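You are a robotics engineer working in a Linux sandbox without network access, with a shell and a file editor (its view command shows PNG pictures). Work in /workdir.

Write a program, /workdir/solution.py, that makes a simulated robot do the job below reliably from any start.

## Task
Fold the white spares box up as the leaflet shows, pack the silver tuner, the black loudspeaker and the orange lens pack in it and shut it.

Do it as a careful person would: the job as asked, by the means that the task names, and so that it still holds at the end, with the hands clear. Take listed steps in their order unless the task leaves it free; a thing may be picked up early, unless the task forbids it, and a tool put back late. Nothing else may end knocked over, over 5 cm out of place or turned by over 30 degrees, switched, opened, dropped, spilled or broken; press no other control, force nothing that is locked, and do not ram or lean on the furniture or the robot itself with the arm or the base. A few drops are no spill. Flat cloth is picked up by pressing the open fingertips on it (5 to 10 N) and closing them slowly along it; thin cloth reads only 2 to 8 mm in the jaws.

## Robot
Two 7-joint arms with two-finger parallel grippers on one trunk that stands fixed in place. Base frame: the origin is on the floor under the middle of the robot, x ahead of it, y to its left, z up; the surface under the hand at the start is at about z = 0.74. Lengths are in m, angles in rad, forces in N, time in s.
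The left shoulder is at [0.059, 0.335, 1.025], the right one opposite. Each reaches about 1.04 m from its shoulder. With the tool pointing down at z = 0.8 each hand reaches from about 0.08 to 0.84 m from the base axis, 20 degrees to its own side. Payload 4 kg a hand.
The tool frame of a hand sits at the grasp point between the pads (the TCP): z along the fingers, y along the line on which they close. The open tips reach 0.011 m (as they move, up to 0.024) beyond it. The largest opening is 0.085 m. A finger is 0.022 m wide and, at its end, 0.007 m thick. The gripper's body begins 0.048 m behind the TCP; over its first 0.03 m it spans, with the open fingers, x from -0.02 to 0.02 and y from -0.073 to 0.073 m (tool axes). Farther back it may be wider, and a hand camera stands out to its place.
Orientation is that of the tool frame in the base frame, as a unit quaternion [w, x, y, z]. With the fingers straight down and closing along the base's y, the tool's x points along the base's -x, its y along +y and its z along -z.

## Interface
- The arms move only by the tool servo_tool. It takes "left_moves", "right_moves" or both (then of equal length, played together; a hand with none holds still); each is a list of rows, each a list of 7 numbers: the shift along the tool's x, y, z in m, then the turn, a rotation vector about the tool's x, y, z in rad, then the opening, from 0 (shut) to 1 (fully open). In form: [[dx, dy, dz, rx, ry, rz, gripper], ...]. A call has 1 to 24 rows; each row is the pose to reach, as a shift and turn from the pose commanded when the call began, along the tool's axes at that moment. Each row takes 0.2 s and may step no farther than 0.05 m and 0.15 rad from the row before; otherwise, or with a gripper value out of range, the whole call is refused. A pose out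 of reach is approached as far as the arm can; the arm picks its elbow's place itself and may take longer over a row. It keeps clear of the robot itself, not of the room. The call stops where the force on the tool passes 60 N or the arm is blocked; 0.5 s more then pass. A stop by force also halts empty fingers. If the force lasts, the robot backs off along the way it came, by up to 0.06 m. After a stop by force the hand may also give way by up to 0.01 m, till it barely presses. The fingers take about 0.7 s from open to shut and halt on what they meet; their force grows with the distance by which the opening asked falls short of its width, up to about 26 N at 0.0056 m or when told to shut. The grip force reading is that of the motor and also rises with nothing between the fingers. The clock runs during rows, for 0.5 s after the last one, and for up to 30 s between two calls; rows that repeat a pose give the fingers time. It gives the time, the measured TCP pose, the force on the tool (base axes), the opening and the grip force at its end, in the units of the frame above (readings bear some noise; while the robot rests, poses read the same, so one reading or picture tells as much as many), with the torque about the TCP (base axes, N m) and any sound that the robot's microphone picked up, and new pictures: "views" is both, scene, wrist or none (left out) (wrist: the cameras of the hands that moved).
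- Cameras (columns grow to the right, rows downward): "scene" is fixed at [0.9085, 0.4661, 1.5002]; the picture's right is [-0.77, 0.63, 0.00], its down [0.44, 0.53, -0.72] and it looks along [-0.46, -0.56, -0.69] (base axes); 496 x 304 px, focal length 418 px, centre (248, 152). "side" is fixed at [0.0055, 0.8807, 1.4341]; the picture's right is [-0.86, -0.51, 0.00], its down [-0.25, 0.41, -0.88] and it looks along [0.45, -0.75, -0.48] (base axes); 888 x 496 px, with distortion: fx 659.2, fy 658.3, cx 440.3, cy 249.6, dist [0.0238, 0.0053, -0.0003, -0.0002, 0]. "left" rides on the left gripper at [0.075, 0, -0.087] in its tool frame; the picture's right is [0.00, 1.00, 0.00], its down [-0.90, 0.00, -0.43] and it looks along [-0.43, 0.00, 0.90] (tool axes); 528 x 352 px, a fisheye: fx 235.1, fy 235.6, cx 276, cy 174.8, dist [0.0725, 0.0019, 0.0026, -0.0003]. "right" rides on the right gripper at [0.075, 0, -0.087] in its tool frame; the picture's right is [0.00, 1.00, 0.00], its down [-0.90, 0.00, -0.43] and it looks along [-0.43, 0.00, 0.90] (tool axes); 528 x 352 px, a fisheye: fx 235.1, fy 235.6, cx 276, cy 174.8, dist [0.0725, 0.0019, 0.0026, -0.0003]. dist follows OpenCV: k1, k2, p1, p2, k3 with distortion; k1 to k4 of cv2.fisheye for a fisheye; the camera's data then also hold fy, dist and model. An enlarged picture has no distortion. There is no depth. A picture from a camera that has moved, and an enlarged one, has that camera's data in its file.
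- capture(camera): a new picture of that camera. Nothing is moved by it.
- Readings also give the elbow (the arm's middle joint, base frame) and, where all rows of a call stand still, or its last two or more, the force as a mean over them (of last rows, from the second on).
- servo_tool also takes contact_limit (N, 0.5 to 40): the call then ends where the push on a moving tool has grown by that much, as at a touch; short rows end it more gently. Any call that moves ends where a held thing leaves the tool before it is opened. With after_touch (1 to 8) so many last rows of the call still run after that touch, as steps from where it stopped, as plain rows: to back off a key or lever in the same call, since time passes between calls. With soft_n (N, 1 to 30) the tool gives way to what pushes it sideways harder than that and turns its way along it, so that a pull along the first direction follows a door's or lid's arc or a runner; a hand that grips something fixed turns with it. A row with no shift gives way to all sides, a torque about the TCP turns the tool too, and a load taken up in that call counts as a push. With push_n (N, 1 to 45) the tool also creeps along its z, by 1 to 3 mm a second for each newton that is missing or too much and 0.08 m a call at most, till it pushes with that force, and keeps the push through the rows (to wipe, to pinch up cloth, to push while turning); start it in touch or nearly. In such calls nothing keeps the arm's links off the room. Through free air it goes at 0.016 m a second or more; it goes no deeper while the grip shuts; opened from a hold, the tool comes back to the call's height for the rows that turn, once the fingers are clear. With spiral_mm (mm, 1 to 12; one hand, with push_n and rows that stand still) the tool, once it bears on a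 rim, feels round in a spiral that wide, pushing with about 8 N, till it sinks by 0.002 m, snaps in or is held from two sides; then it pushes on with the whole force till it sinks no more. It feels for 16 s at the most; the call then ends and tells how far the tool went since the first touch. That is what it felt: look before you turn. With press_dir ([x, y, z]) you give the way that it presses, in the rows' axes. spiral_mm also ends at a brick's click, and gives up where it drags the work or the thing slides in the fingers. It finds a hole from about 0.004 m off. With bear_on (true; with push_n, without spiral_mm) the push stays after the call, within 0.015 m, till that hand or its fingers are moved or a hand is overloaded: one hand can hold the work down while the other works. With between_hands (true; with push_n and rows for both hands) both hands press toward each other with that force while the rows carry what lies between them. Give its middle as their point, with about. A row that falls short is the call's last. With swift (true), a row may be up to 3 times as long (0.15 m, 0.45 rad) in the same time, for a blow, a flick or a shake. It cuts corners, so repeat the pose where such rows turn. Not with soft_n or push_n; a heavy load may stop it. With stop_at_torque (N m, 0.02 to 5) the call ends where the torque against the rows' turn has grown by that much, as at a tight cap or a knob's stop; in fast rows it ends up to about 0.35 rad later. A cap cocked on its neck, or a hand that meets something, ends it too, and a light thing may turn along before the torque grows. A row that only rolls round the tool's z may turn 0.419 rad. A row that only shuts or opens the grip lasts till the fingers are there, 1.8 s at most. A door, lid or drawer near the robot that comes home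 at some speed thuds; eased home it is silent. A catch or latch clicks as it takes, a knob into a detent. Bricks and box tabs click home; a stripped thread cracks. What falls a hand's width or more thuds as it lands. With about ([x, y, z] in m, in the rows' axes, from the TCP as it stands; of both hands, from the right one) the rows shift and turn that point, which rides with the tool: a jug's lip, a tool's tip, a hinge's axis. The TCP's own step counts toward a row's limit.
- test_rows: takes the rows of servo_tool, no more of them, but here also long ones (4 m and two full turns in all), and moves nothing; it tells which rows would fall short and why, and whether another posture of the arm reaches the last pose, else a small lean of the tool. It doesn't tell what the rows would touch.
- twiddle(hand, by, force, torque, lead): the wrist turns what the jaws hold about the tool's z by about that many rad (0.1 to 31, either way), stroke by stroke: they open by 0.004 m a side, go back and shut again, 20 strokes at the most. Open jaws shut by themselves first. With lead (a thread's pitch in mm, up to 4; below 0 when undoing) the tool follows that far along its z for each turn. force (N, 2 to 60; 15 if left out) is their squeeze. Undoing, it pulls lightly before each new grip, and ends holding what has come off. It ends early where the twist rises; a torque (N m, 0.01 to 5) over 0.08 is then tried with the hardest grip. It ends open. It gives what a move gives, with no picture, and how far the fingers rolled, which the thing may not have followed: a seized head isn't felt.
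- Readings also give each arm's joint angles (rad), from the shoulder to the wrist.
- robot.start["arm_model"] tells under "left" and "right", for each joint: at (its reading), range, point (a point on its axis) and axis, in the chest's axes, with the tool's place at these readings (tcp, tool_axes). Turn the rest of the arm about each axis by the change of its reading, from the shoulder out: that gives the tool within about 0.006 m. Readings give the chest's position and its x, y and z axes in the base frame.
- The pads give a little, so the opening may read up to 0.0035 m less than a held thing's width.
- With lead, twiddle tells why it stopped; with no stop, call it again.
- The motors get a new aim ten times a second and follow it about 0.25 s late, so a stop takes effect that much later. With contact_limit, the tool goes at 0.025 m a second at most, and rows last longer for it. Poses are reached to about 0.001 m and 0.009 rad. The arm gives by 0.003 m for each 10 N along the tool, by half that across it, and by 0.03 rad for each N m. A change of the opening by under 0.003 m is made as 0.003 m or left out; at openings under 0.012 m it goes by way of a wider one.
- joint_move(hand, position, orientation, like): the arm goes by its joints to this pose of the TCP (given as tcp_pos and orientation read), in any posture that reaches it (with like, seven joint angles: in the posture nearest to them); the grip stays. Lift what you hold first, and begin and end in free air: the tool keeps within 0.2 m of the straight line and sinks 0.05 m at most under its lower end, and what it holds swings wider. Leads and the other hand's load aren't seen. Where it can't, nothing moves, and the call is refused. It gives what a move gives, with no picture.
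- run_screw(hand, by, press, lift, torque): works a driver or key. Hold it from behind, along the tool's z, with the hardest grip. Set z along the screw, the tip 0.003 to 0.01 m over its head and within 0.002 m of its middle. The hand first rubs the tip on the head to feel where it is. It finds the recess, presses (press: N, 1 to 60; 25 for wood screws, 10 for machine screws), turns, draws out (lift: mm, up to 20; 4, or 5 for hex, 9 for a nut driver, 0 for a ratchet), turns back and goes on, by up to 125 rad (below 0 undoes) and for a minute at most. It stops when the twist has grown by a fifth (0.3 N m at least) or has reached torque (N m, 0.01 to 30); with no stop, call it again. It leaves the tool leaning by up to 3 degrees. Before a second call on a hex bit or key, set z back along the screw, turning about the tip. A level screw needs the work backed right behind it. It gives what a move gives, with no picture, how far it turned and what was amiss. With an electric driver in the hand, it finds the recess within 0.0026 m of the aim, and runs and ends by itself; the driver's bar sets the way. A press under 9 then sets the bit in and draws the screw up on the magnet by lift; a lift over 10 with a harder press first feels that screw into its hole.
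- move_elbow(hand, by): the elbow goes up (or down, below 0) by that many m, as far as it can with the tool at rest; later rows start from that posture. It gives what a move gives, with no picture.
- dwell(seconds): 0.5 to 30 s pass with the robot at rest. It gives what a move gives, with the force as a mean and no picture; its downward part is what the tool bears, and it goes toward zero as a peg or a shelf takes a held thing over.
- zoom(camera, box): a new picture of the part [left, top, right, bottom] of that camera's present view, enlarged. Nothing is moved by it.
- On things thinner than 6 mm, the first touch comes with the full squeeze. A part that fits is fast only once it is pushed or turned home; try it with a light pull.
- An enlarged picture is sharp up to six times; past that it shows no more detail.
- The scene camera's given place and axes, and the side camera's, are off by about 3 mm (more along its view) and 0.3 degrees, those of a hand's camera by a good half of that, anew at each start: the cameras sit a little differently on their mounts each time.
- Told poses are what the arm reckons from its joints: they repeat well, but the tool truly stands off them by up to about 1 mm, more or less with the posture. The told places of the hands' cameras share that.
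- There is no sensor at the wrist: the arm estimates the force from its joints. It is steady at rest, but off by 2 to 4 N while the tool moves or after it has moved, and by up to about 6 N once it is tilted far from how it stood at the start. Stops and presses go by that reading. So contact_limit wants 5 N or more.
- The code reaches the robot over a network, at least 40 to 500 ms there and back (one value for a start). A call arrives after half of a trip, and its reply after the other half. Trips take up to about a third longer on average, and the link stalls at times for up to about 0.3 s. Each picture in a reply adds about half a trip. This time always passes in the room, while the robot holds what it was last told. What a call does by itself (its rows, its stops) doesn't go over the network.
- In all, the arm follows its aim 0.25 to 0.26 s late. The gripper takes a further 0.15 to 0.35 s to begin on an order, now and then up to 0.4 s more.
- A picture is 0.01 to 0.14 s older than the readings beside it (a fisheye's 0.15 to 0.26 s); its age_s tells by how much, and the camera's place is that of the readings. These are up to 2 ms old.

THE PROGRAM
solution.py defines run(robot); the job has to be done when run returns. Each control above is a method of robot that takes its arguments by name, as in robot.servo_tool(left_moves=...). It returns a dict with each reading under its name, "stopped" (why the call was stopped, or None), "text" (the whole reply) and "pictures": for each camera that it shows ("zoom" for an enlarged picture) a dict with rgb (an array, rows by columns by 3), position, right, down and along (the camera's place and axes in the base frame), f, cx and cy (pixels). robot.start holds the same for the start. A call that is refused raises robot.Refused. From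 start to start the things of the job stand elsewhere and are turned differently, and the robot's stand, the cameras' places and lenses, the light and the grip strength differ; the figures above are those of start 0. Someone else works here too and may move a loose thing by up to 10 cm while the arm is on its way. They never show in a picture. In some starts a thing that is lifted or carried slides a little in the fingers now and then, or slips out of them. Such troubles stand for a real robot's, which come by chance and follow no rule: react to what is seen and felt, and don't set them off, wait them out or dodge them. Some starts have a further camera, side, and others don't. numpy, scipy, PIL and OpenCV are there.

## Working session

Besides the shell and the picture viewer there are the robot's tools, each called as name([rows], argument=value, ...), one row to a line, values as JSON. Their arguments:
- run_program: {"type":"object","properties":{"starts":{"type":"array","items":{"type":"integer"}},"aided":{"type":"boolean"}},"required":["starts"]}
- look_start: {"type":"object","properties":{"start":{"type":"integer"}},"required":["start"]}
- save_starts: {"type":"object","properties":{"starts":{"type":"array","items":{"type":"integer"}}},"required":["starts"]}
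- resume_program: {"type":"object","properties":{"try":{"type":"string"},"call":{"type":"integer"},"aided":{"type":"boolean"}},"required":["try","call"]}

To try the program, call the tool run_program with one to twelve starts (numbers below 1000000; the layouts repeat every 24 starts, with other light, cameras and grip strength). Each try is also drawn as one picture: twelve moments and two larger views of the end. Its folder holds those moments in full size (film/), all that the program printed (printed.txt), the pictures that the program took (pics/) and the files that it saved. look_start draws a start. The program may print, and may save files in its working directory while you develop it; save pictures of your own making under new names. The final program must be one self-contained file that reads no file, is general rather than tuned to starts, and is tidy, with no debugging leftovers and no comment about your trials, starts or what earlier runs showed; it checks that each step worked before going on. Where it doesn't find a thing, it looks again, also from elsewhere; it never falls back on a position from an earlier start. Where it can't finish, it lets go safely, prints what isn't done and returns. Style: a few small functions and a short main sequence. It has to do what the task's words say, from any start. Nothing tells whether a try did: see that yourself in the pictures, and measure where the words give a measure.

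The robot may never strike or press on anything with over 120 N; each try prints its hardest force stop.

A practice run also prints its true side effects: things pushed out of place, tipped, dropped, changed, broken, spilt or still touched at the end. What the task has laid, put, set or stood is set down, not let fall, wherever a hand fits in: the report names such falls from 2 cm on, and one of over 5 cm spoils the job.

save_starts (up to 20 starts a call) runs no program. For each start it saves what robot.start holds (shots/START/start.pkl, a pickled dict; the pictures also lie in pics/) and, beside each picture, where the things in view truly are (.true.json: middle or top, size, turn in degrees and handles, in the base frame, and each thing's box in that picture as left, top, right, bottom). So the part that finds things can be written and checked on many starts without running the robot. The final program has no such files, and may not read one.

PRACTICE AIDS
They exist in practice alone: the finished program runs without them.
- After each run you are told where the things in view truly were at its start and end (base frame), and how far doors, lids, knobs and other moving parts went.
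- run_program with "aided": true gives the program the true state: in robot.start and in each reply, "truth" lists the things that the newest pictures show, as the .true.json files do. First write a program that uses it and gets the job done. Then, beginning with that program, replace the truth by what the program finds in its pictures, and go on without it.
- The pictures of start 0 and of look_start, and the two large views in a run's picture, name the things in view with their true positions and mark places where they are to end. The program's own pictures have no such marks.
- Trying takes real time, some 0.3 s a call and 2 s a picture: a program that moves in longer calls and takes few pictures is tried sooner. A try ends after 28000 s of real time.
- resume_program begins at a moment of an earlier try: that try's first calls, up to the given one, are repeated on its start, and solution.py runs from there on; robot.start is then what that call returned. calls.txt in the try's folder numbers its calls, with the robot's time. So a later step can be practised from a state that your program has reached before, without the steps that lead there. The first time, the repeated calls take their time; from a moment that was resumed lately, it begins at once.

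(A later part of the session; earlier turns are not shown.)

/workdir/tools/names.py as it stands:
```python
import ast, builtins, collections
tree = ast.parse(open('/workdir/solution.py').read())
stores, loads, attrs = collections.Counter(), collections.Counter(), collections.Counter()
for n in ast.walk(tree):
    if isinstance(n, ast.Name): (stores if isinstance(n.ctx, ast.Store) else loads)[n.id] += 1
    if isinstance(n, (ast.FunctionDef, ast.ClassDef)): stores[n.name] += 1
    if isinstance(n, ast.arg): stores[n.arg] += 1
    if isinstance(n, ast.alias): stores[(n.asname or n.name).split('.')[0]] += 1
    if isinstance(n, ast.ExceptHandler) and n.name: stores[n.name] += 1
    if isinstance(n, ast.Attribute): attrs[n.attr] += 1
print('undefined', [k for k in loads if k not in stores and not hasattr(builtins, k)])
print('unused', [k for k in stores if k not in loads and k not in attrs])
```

run_program(starts=[111,113,115,80,82,83], aided=false)

```text
start 111: the program ran to its end; ended at 627 s after 328 calls; force stops 1, the hardest at 60 N; side effects: none; picture: runs/133_start111/film.png
truly, at the start (base frame, m): white spares box middle [0.481, -0.183, 0.741], turned -179.0 degrees; silver tuner middle [0.729, -0.017, 0.748], turned -84.0 degrees; white spares box inside top [0.481, -0.184, 0.743], turned -179.0 degrees; black loudspeaker middle [0.443, 0.066, 0.749], turned 107.0 degrees; orange lens pack middle [0.63, 0.024, 0.75], turned 16.0 degrees; white spares box back wall middle [0.482, -0.289, 0.741], turned to -0.0 degrees (shut 90.0, open 0.0); white spares box right back ear middle [0.372, -0.29, 0.741], turned to 0.0 degrees (shut 90.0, open 0.0); white spares box left back ear middle [0.593, -0.287, 0.741], turned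 to 0.0 degrees (shut 90.0, open 0.0); white spares box lid middle [0.484, -0.39, 0.741], turned to 0.0 degrees (shut 90.0, open 0.0); white spares box right side middle [0.37, -0.184, 0.741], turned to 0.0 degrees (shut 90.0, open 0.0); white spares box left side middle [0.592, -0.181, 0.741], turned to 0.0 degrees (shut 90.0, open 0.0); white spares box right lid wing middle [0.383, -0.394, 0.741], turned to 0.0 degrees (shut 90.0, open 0.0); white spares box left lid wing middle [0.585, -0.392, 0.741], turned to 0.0 degrees (shut 90.0, open 0.0); black panel frame middle [0.466, 0.265, 0.744], turned -90.0 degrees; white spares box front wall middle [0.48, -0.076, 0.741], turned to -0.0 degrees (shut 90.0, open 0.0); white spares box inner wall middle [0.479, -0.021, 0.741], turned to 0.0 degrees (shut 90.0, open 0.0)
truly, at the end (base frame, m): white spares box middle [0.503, -0.072, 0.741], turned -179.0 degrees; silver tuner middle [0.501, -0.112, 0.751], turned -179.0 degrees; white spares box inside top [0.503, -0.074, 0.743], turned -179.0 degrees; black loudspeaker middle [0.538, -0.051, 0.752], turned 180.0 degrees; orange lens pack middle [0.469, -0.052, 0.753], turned 1.0 degrees; black panel frame middle [0.466, 0.265, 0.744], turned -90.0 degrees; small diffuser middle [0.646, 0.255, 0.761], turned -90.0 degrees; white spares box right back ear middle [0.445, -0.151, 0.766], turned to 89.4 degrees (shut 90.0, open 0.0); white spares box back wall middle [0.504, -0.154, 0.766], turned to 87.6 degrees (shut 90.0, open 0.0); white spares box wall top middle [0.502, 0.007, 0.79], turned to 92.0 degrees (shut 90.0, open 0.0); white spares box front wall middle [0.502, 0.01, 0.766], turned to 89.4 degrees (shut 90.0, open 0.0); white spares box inner wall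 middle [0.502, 0.003, 0.766], turned to 87.2 degrees (shut 90.0, open 0.0); white spares box left back ear middle [0.563, -0.15, 0.766], turned to 89.4 degrees (shut 90.0, open 0.0); white spares box left front ear middle [0.56, 0.007, 0.766], turned to 89.6 degrees (shut 90.0, open 0.0); white spares box lid middle [0.503, -0.079, 0.788], turned to 94.6 degrees (shut 90.0, open 0.0); white spares box lid flap middle [0.502, -0.002, 0.765], turned to 85.1 degrees (shut 90.0, open 0.0)
truly, parts that move: white spares box back wall turns from 90 (shut) to 0 (open) degrees: -0 at the start, -2.2 to 90.5 on the way, 87.6 at the end; white spares box right back ear turns from 90 (shut) to 0 (open) degrees: 0 at the start, -78.1 to 166.6 on the way, 89.4 at the end; white spares box left back ear turns from 90 (shut) to 0 (open) degrees: 0 at the start, -78.9 to 171.6 on the way, 89.4 at the end; white spares box lid turns from 90 (shut) to 0 (open) degrees: 0 at the start, -1 to 94.6 on the way, 94.6 at the end; white spares box right side turns from 90 (shut) to 0 (open) degrees: 0 at the start, 0 to 160.9 on the way, 89.6 at the end; white spares box left side turns from 90 (shut) to 0 (open) degrees: 0 at the start, 0 to 161.2 on the way, 89.6 at the end; white spares box right lid wing turns from 90 (shut) to 0 (open) degrees: 0 at the start, 0 to 169.2 on the way, 98.7 at the end; white spares box left lid wing turns from 90 (shut) to 0 (open) degrees: 0 at the start, 0 to 168.4 on the way, 98 at the end
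raise_sides: stopped in row 5 (left hand): the force on the tool passed its limit at 60 N (the readings are from after the stop); the commanded pose is now the measured one
carry: stopped in row 6 (left hand): the held thing left the tool; the commanded pose is now the measured one
The box is folded, packed and shut.

start 113: the program ran to its end; ended at 704 s after 355 calls; force stops 0; side effects: none; picture: runs/133_start113/film.png
truly, at the start (base frame, m): white spares box middle [0.603, -0.179, 0.741], turned -142.0 degrees; silver tuner middle [0.775, -0.064, 0.748], turned 39.0 degrees; white spares box inside top [0.604, -0.18, 0.743], turned -142.0 degrees; black loudspeaker middle [0.656, 0.114, 0.749], turned 104.0 degrees; orange lens pack middle [0.865, 0.106, 0.75], turned -131.0 degrees; black panel frame middle [0.566, 0.365, 0.744], turned -90.0 degrees; white spares box right side middle [0.516, -0.248, 0.741], turned to 0.0 degrees (shut 90.0, open 0.0); white spares box right front ear middle [0.45, -0.163, 0.741], turned to -0.0 degrees (shut 90.0, open 0.0); white spares box right back ear middle [0.582, -0.33, 0.741], turned to 0.0 degrees (shut 90.0, open 0.0); white spares box front wall middle [0.537, -0.095, 0.741], turned to -0.0 degrees (shut 90.0, open 0.0); white spares box wall top middle [0.52, -0.073, 0.741], turned to -0.0 degrees (shut 90.0, open 0.0); small diffuser middle [0.746, 0.355, 0.761], turned -90.0 degrees; white spares box back wall middle [0.669, -0.262, 0.741], turned to -0.0 degrees (shut 90.0, open 0.0); white spares box inner wall middle [0.503, -0.052, 0.741], turned to 0.0 degrees (shut 90.0, open 0.0); white spares box left front ear middle [0.624, -0.025, 0.741], turned to -0.0 degrees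 (shut 90.0, open 0.0); white spares box right lid wing middle [0.655, -0.406, 0.741], turned to 0.0 degrees (shut 90.0, open 0.0)
truly, at the end (base frame, m): white spares box middle [0.547, -0.057, 0.741], turned 180.0 degrees; silver tuner middle [0.555, -0.098, 0.751], turned 0.0 degrees; white spares box inside top [0.547, -0.059, 0.743], turned 180.0 degrees; black loudspeaker middle [0.579, -0.037, 0.752], turned -179.0 degrees; orange lens pack middle [0.511, -0.038, 0.753], turned -180.0 degrees; white spares box right back ear middle [0.487, -0.135, 0.766], turned to 89.5 degrees (shut 90.0, open 0.0); black panel frame middle [0.566, 0.365, 0.744], turned -90.0 degrees; white spares box wall top middle [0.548, 0.021, 0.79], turned to 90.8 degrees (shut 90.0, open 0.0); white spares box back wall middle [0.547, -0.139, 0.766], turned to 88.7 degrees (shut 90.0, open 0.0); white spares box front wall middle [0.548, 0.025, 0.766], turned to 89.4 degrees (shut 90.0, open 0.0); white spares box inner wall middle [0.548, 0.018, 0.766], turned to 88.4 degrees (shut 90.0, open 0.0); white spares box right front ear middle [0.49, 0.022, 0.766], turned to 89.6 degrees (shut 90.0, open 0.0); white spares box left front ear middle [0.605, 0.021, 0.766], turned to 89.6 degrees (shut 90.0, open 0.0); white spares box lid flap middle [0.548, 0.014, 0.765], turned to 86.5 degrees (shut 90.0, open 0.0); white spares box right lid wing middle [0.468, -0.06, 0.769], turned to 98.7 degrees (shut 90.0, open 0.0); white spares box lid middle [0.547, -0.063, 0.788], turned to 93.4 degrees (shut 90.0, open 0.0)
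truly, parts that move: white spares box right side turns from 90 (shut) to 0 (open) degrees: 0 at the start, -0.1 to 160.8 on the way, 89.5 at the end; white spares box right front ear turns from 90 (shut) to 0 (open) degrees: -0 at the start, -75.9 to 166.2 on the way, 89.6 at the end; white spares box right back ear turns from 90 (shut) to 0 (open) degrees: 0 at the start, -75.9 to 167.1 on the way, 89.5 at the end; white spares box front wall turns from 90 (shut) to 0 (open) degrees: -0 at the start, -0 to 90.9 on the way, 89.4 at the end; white spares box wall top turns from 90 (shut) to 0 (open) degrees: -0 at the start, -0 to 97 on the way, 90.8 at the end; white spares box back wall turns from 90 (shut) to 0 (open) degrees: -0 at the start, -2.1 to 90.5 on the way, 88.7 at the end; white spares box inner wall turns from 90 (shut) to 0 (open) degrees: 0 at the start, 0 to 109 on the way, 88.4 at the end; white spares box left front ear turns from 90 (shut) to 0 (open) degrees: -0 at the start, -78.9 to 170 on the way, 89.6 at the end
carry: stopped in row 14 (left hand): the held thing left the tool; the commanded pose is now the measured one
carry: the orange lens pack is no longer where it was
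The box is folded, packed and shut.

start 115: the program ran to its end; ended at 636 s after 315 calls; force stops 0; side effects: none; picture: runs/133_start115/film.png
truly, at the start (base frame, m): white spares box middle [0.637, -0.215, 0.741], turned -166.0 degrees; silver tuner middle [0.731, 0.062, 0.748], turned -29.0 degrees; white spares box inside top [0.637, -0.217, 0.743], turned -166.0 degrees; black loudspeaker middle [0.811, 0.141, 0.749], turned 87.0 degrees; orange lens pack middle [0.631, 0.024, 0.75], turned 88.0 degrees; white spares box right side middle [0.529, -0.242, 0.741], turned to 0.0 degrees (shut 90.0, open 0.0); white spares box right front ear middle [0.503, -0.138, 0.741], turned to -0.0 degrees (shut 90.0, open 0.0); white spares box right back ear middle [0.555, -0.345, 0.741], turned to 0.0 degrees (shut 90.0, open 0.0); black panel frame middle [0.616, 0.365, 0.744], turned -90.0 degrees; white spares box front wall middle [0.611, -0.112, 0.741], turned to -0.0 degrees (shut 90.0, open 0.0); white spares box back wall middle [0.663, -0.318, 0.741], turned to -0.0 degrees (shut 90.0, open 0.0); white spares box wall top middle [0.604, -0.085, 0.741], turned to -0.0 degrees (shut 90.0, open 0.0); white spares box inner wall middle [0.598, -0.058, 0.741], turned to 0.0 degrees (shut 90.0, open 0.0); white spares box right lid wing middle [0.59, -0.444, 0.741], turned to 0.0 degrees (shut 90.0, open 0.0); white spares box left side middle [0.745, -0.188, 0.741], turned to 0.0 degrees (shut 90.0, open 0.0); white spares box lid middle [0.687, -0.416, 0.741], turned to 0.0 degrees (shut 90.0, open 0.0)
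truly, at the end (base frame, m): white spares box middle [0.591, -0.053, 0.741], turned -180.0 degrees; silver tuner middle [0.602, -0.091, 0.751], turned 0.0 degrees; white spares box inside top [0.591, -0.054, 0.743], turned -180.0 degrees; black loudspeaker middle [0.626, -0.034, 0.752], turned 0.0 degrees; orange lens pack middle [0.554, -0.035, 0.753], turned 0.0 degrees; white spares box right back ear middle [0.532, -0.131, 0.766], turned to 89.4 degrees (shut 90.0, open 0.0); black panel frame middle [0.616, 0.365, 0.744], turned -90.0 degrees; white spares box wall top middle [0.591, 0.026, 0.79], turned to 91.9 degrees (shut 90.0, open 0.0); white spares box front wall middle [0.591, 0.029, 0.766], turned to 89.4 degrees (shut 90.0, open 0.0); white spares box back wall middle [0.591, -0.135, 0.766], turned to 87.6 degrees (shut 90.0, open 0.0); white spares box inner wall middle [0.591, 0.022, 0.766], turned to 87.3 degrees (shut 90.0, open 0.0); white spares box left front ear middle [0.648, 0.026, 0.766], turned to 89.6 degrees (shut 90.0, open 0.0); white spares box lid flap middle [0.591, 0.017, 0.767], turned to 85.9 degrees (shut 90.0, open 0.0); white spares box right front ear middle [0.533, 0.026, 0.766], turned to 89.6 degrees (shut 90.0, open 0.0); white spares box right lid wing middle [0.511, -0.057, 0.77], turned to 96.2 degrees (shut 90.0, open 0.0); white spares box lid middle [0.591, -0.06, 0.789], turned to 93.8 degrees (shut 90.0, open 0.0)
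truly, parts that move: white spares box right side turns from 90 (shut) to 0 (open) degrees: 0 at the start, -0.1 to 160.8 on the way, 89.8 at the end; white spares box right front ear turns from 90 (shut) to 0 (open) degrees: -0 at the start, -77.9 to 167.5 on the way, 89.6 at the end; white spares box right back ear turns from 90 (shut) to 0 (open) degrees: 0 at the start, -77.9 to 167.2 on the way, 89.4 at the end; white spares box front wall turns from 90 (shut) to 0 (open) degrees: -0 at the start, -0 to 90.6 on the way, 89.4 at the end; white spares box back wall turns from 90 (shut) to 0 (open) degrees: -0 at the start, -2.1 to 90.5 on the way, 87.6 at the end; white spares box wall top turns from 90 (shut) to 0 (open) degrees: -0 at the start, -0 to 97.7 on the way, 91.9 at the end; white spares box inner wall turns from 90 (shut) to 0 (open) degrees: 0 at the start, 0 to 109.2 on the way, 87.3 at the end; white spares box right lid wing turns from 90 (shut) to 0 (open) degrees: 0 at the start, -0.3 to 165.8 on the way, 96.2 at the end
The box is folded, packed and shut.

start 80: the program ran to its end; ended at 572 s after 305 calls; force stops 1, the hardest at 60 N; side effects: none; picture: runs/133_start80/film.png
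truly, at the start (base frame, m): white spares box middle [0.497, -0.181, 0.741], turned -153.0 degrees; silver tuner middle [0.499, 0.118, 0.748], turned 96.0 degrees; white spares box inside top [0.498, -0.182, 0.743], turned -153.0 degrees; black loudspeaker middle [0.404, 0.141, 0.749], turned -113.0 degrees; orange lens pack middle [0.692, 0.031, 0.75], turned 92.0 degrees; white spares box back wall middle [0.546, -0.276, 0.741], turned to -0.0 degrees (shut 90.0, open 0.0); white spares box right side middle [0.398, -0.232, 0.741], turned to 0.0 degrees (shut 90.0, open 0.0); white spares box right back ear middle [0.447, -0.326, 0.741], turned to 0.0 degrees (shut 90.0, open 0.0); black panel frame middle [0.466, 0.365, 0.744], turned -90.0 degrees; small diffuser middle [0.646, 0.355, 0.761], turned -90.0 degrees; white spares box left side middle [0.596, -0.13, 0.741], turned to 0.0 degrees (shut 90.0, open 0.0); white spares box front wall middle [0.449, -0.086, 0.741], turned to -0.0 degrees (shut 90.0, open 0.0); white spares box left back ear middle [0.644, -0.224, 0.741], turned to 0.0 degrees (shut 90.0, open 0.0); white spares box lid middle [0.592, -0.365, 0.741], turned to 0.0 degrees (shut 90.0, open 0.0); plate rest middle [0.646, 0.355, 0.75], turned -90.0 degrees; white spares box right front ear middle [0.35, -0.136, 0.741], turned to -0.0 degrees (shut 90.0, open 0.0)
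truly, at the end (base frame, m): white spares box middle [0.504, -0.049, 0.741], turned 180.0 degrees; silver tuner middle [0.503, -0.09, 0.751], turned 180.0 degrees; white spares box inside top [0.504, -0.051, 0.743], turned 180.0 degrees; black loudspeaker middle [0.537, -0.031, 0.752], turned 180.0 degrees; orange lens pack middle [0.464, -0.029, 0.753], turned 179.0 degrees; white spares box back wall middle [0.504, -0.132, 0.766], turned to 87.6 degrees (shut 90.0, open 0.0); black panel frame middle [0.466, 0.365, 0.744], turned -90.0 degrees; white spares box wall top middle [0.504, 0.029, 0.791], turned to 87.9 degrees (shut 90.0, open 0.0); white spares box front wall middle [0.504, 0.033, 0.766], turned to 89.4 degrees (shut 90.0, open 0.0); small diffuser middle [0.646, 0.355, 0.761], turned -90.0 degrees; white spares box left back ear middle [0.563, -0.128, 0.766], turned to 89.5 degrees (shut 90.0, open 0.0); white spares box inner wall middle [0.504, 0.026, 0.767], turned to 91.3 degrees (shut 90.0, open 0.0); white spares box left front ear middle [0.561, 0.029, 0.766], turned to 89.6 degrees (shut 90.0, open 0.0); white spares box lid middle [0.504, -0.056, 0.788], turned to 94.2 degrees (shut 90.0, open 0.0); white spares box lid flap middle [0.504, 0.021, 0.766], turned to 85.5 degrees (shut 90.0, open 0.0); plate rest middle [0.646, 0.355, 0.75], turned -90.0 degrees
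truly, parts that move: white spares box back wall turns from 90 (shut) to 0 (open) degrees: -0 at the start, -2.1 to 90.5 on the way, 87.6 at the end; white spares box right side turns from 90 (shut) to 0 (open) degrees: 0 at the start, 0 to 160.7 on the way, 89.5 at the end; white spares box right back ear turns from 90 (shut) to 0 (open) degrees: 0 at the start, -77.5 to 166.2 on the way, 89.4 at the end; white spares box left side turns from 90 (shut) to 0 (open) degrees: 0 at the start, 0 to 161.1 on the way, 89.5 at the end; white spares box front wall turns from 90 (shut) to 0 (open) degrees: -0 at the start, -0.1 to 90.6 on the way, 89.4 at the end; white spares box left back ear turns from 90 (shut) to 0 (open) degrees: 0 at the start, -78.8 to 170 on the way, 89.5 at the end; white spares box lid turns from 90 (shut) to 0 (open) degrees: 0 at the start, -1.1 to 94.2 on the way, 94.2 at the end; white spares box right front ear turns from 90 (shut) to 0 (open) degrees: -0 at the start, -77.5 to 167.8 on the way, 89.6 at the end
raise_sides: stopped in row 2 (left hand): the force on the tool passed its limit at 60 N (the readings are from after the stop); the commanded pose is now the measured one
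The box is folded, packed and shut.

start 82: the program ran to its end; ended at 628 s after 287 calls; force stops 0; side effects: none; picture: runs/133_start82/film.png
truly, at the start (base frame, m): white spares box middle [0.627, -0.091, 0.741], turned -170.0 degrees; silver tuner middle [0.494, 0.158, 0.748], turned 156.0 degrees; white spares box inside top [0.627, -0.093, 0.743], turned -170.0 degrees; black loudspeaker middle [0.457, 0.229, 0.749], turned -164.0 degrees; orange lens pack middle [0.726, 0.119, 0.75], turned 176.0 degrees; white spares box right side middle [0.517, -0.111, 0.741], turned to 0.0 degrees (shut 90.0, open 0.0); white spares box right back ear middle [0.536, -0.215, 0.741], turned to 0.0 degrees (shut 90.0, open 0.0); white spares box back wall middle [0.645, -0.196, 0.741], turned to -0.0 degrees (shut 90.0, open 0.0); white spares box right front ear middle [0.499, -0.005, 0.741], turned to -0.0 degrees (shut 90.0, open 0.0); white spares box front wall middle [0.609, 0.013, 0.741], turned to -0.0 degrees (shut 90.0, open 0.0); white spares box right lid wing middle [0.564, -0.316, 0.741], turned to 0.0 degrees (shut 90.0, open 0.0); white spares box wall top middle [0.604, 0.041, 0.741], turned to -0.0 degrees (shut 90.0, open 0.0); white spares box lid middle [0.663, -0.296, 0.741], turned to 0.0 degrees (shut 90.0, open 0.0); white spares box inner wall middle [0.599, 0.068, 0.741], turned to 0.0 degrees (shut 90.0, open 0.0); white spares box left side middle [0.736, -0.072, 0.741], turned to 0.0 degrees (shut 90.0, open 0.0); black panel frame middle [0.516, 0.465, 0.744], turned -90.0 degrees
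truly, at the end (base frame, m): white spares box middle [0.559, 0.039, 0.741], turned -180.0 degrees; silver tuner middle [0.554, 0.0, 0.751], turned -180.0 degrees; white spares box inside top [0.559, 0.038, 0.743], turned -180.0 degrees; black loudspeaker middle [0.588, 0.059, 0.752], turned -179.0 degrees; orange lens pack middle [0.519, 0.057, 0.753], turned 179.0 degrees; white spares box right back ear middle [0.501, -0.039, 0.766], turned to 89.5 degrees (shut 90.0, open 0.0); black panel frame middle [0.516, 0.465, 0.744], turned -90.0 degrees; white spares box wall top middle [0.559, 0.118, 0.79], turned to 93.1 degrees (shut 90.0, open 0.0); white spares box front wall middle [0.559, 0.121, 0.766], turned to 89.4 degrees (shut 90.0, open 0.0); white spares box back wall middle [0.559, -0.043, 0.766], turned to 87.6 degrees (shut 90.0, open 0.0); white spares box inner wall middle [0.559, 0.114, 0.766], turned to 86.0 degrees (shut 90.0, open 0.0); small diffuser middle [0.696, 0.455, 0.761], turned -90.0 degrees; white spares box left front ear middle [0.617, 0.118, 0.766], turned to 89.6 degrees (shut 90.0, open 0.0); white spares box lid flap middle [0.559, 0.11, 0.766], turned to 85.6 degrees (shut 90.0, open 0.0); white spares box right front ear middle [0.502, 0.118, 0.766], turned to 89.6 degrees (shut 90.0, open 0.0); white spares box right lid wing middle [0.48, 0.035, 0.769], turned to 99.1 degrees (shut 90.0, open 0.0)
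truly, parts that move: white spares box right side turns from 90 (shut) to 0 (open) degrees: 0 at the start, 0 to 160.7 on the way, 90.3 at the end; white spares box right back ear turns from 90 (shut) to 0 (open) degrees: 0 at the start, -77.5 to 169.2 on the way, 89.5 at the end; white spares box back wall turns from 90 (shut) to 0 (open) degrees: -0 at the start, -2 to 90.5 on the way, 87.6 at the end; white spares box right front ear turns from 90 (shut) to 0 (open) degrees: -0 at the start, -77.6 to 169.9 on the way, 89.6 at the end; white spares box front wall turns from 90 (shut) to 0 (open) degrees: -0 at the start, -0.1 to 90.6 on the way, 89.4 at the end; white spares box right lid wing turns from 90 (shut) to 0 (open) degrees: 0 at the start, 0 to 169 on the way, 99.1 at the end; white spares box wall top turns from 90 (shut) to 0 (open) degrees: -0 at the start, -0 to 97.3 on the way, 93.1 at the end; white spares box lid turns from 90 (shut) to 0 (open) degrees: 0 at the start, -1 to 94.1 on the way, 94.1 at the end
The box is folded, packed and shut.

start 83: the program ran to its end; ended at 590 s after 300 calls; force stops 0; side effects: none; picture: runs/133_start83/film.png
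truly, at the start (base frame, m): white spares box middle [0.597, -0.199, 0.741], turned 153.0 degrees; silver tuner middle [0.461, 0.089, 0.748], turned 172.0 degrees; white spares box inside top [0.596, -0.2, 0.743], turned 153.0 degrees; black loudspeaker middle [0.533, 0.168, 0.749], turned -44.0 degrees; orange lens pack middle [0.799, 0.075, 0.75], turned 159.0 degrees; black panel frame middle [0.516, 0.365, 0.744], turned -90.0 degrees; small diffuser middle [0.696, 0.355, 0.761], turned -90.0 degrees; white spares box right side middle [0.498, -0.148, 0.741], turned to 0.0 degrees (shut 90.0, open 0.0); white spares box right back ear middle [0.449, -0.242, 0.741], turned to 0.0 degrees (shut 90.0, open 0.0); white spares box right front ear middle [0.547, -0.053, 0.741], turned to -0.0 degrees (shut 90.0, open 0.0); white spares box right lid wing middle [0.41, -0.34, 0.741], turned to 0.0 degrees (shut 90.0, open 0.0); white spares box back wall middle [0.548, -0.293, 0.741], turned to -0.0 degrees (shut 90.0, open 0.0); white spares box lid middle [0.501, -0.383, 0.741], turned to 0.0 degrees (shut 90.0, open 0.0); white spares box front wall middle [0.645, -0.105, 0.741], turned to -0.0 degrees (shut 90.0, open 0.0); white spares box wall top middle [0.658, -0.08, 0.741], turned to -0.0 degrees (shut 90.0, open 0.0); short light strip middle [0.493, 0.59, 0.758], turned -90.0 degrees
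truly, at the end (base frame, m): white spares box middle [0.554, -0.06, 0.741], turned -180.0 degrees; silver tuner middle [0.555, -0.103, 0.751], turned -179.0 degrees; white spares box inside top [0.554, -0.062, 0.743], turned -180.0 degrees; black loudspeaker middle [0.586, -0.043, 0.752], turned 0.0 degrees; orange lens pack middle [0.517, -0.044, 0.753], turned -179.0 degrees; white spares box right back ear middle [0.495, -0.139, 0.766], turned to 89.4 degrees (shut 90.0, open 0.0); white spares box wall top middle [0.553, 0.018, 0.79], turned to 93.5 degrees (shut 90.0, open 0.0); black panel frame middle [0.516, 0.365, 0.744], turned -90.0 degrees; white spares box front wall middle [0.553, 0.022, 0.766], turned to 89.4 degrees (shut 90.0, open 0.0); white spares box back wall middle [0.554, -0.143, 0.766], turned to 87.6 degrees (shut 90.0, open 0.0); white spares box inner wall middle [0.553, 0.014, 0.766], turned to 85.6 degrees (shut 90.0, open 0.0); white spares box left front ear middle [0.611, 0.018, 0.766], turned to 89.6 degrees (shut 90.0, open 0.0); white spares box right front ear middle [0.496, 0.018, 0.766], turned to 89.6 degrees (shut 90.0, open 0.0); white spares box lid flap middle [0.553, 0.01, 0.764], turned to 85.0 degrees (shut 90.0, open 0.0); small diffuser middle [0.696, 0.355, 0.761], turned -90.0 degrees; white spares box right lid wing middle [0.475, -0.065, 0.769], turned to 99.2 degrees (shut 90.0, open 0.0)
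truly, parts that move: white spares box right side turns from 90 (shut) to 0 (open) degrees: 0 at the start, 0 to 160.9 on the way, 89.8 at the end; white spares box right back ear turns from 90 (shut) to 0 (open) degrees: 0 at the start, -78.1 to 167.1 on the way, 89.4 at the end; white spares box right front ear turns from 90 (shut) to 0 (open) degrees: -0 at the start, -78.2 to 167.4 on the way, 89.6 at the end; white spares box right lid wing turns from 90 (shut) to 0 (open) degrees: 0 at the start, 0 to 168.7 on the way, 99.2 at the end; white spares box back wall turns from 90 (shut) to 0 (open) degrees: -0 at the start, -2.1 to 90.5 on the way, 87.6 at the end; white spares box lid turns from 90 (shut) to 0 (open) degrees: 0 at the start, -1 to 94.7 on the way, 94.7 at the end; white spares box front wall turns from 90 (shut) to 0 (open) degrees: -0 at the start, -0 to 90.6 on the way, 89.4 at the end; white spares box wall top turns from 90 (shut) to 0 (open) degrees: -0 at the start, -0 to 98.2 on the way, 93.5 at the end
The box is folded, packed and shut.
```

```bash
cd /workdir && wc -l solution.py && python3 -c "import ast;ast.parse(open('solution.py').read())" && python3 tools/names.py; md5sum solution.py
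```

```text
1260 solution.py
undefined []
unused ['run', '_']
84c4a9e064658a309c74dee56ac4b322  solution.py
```

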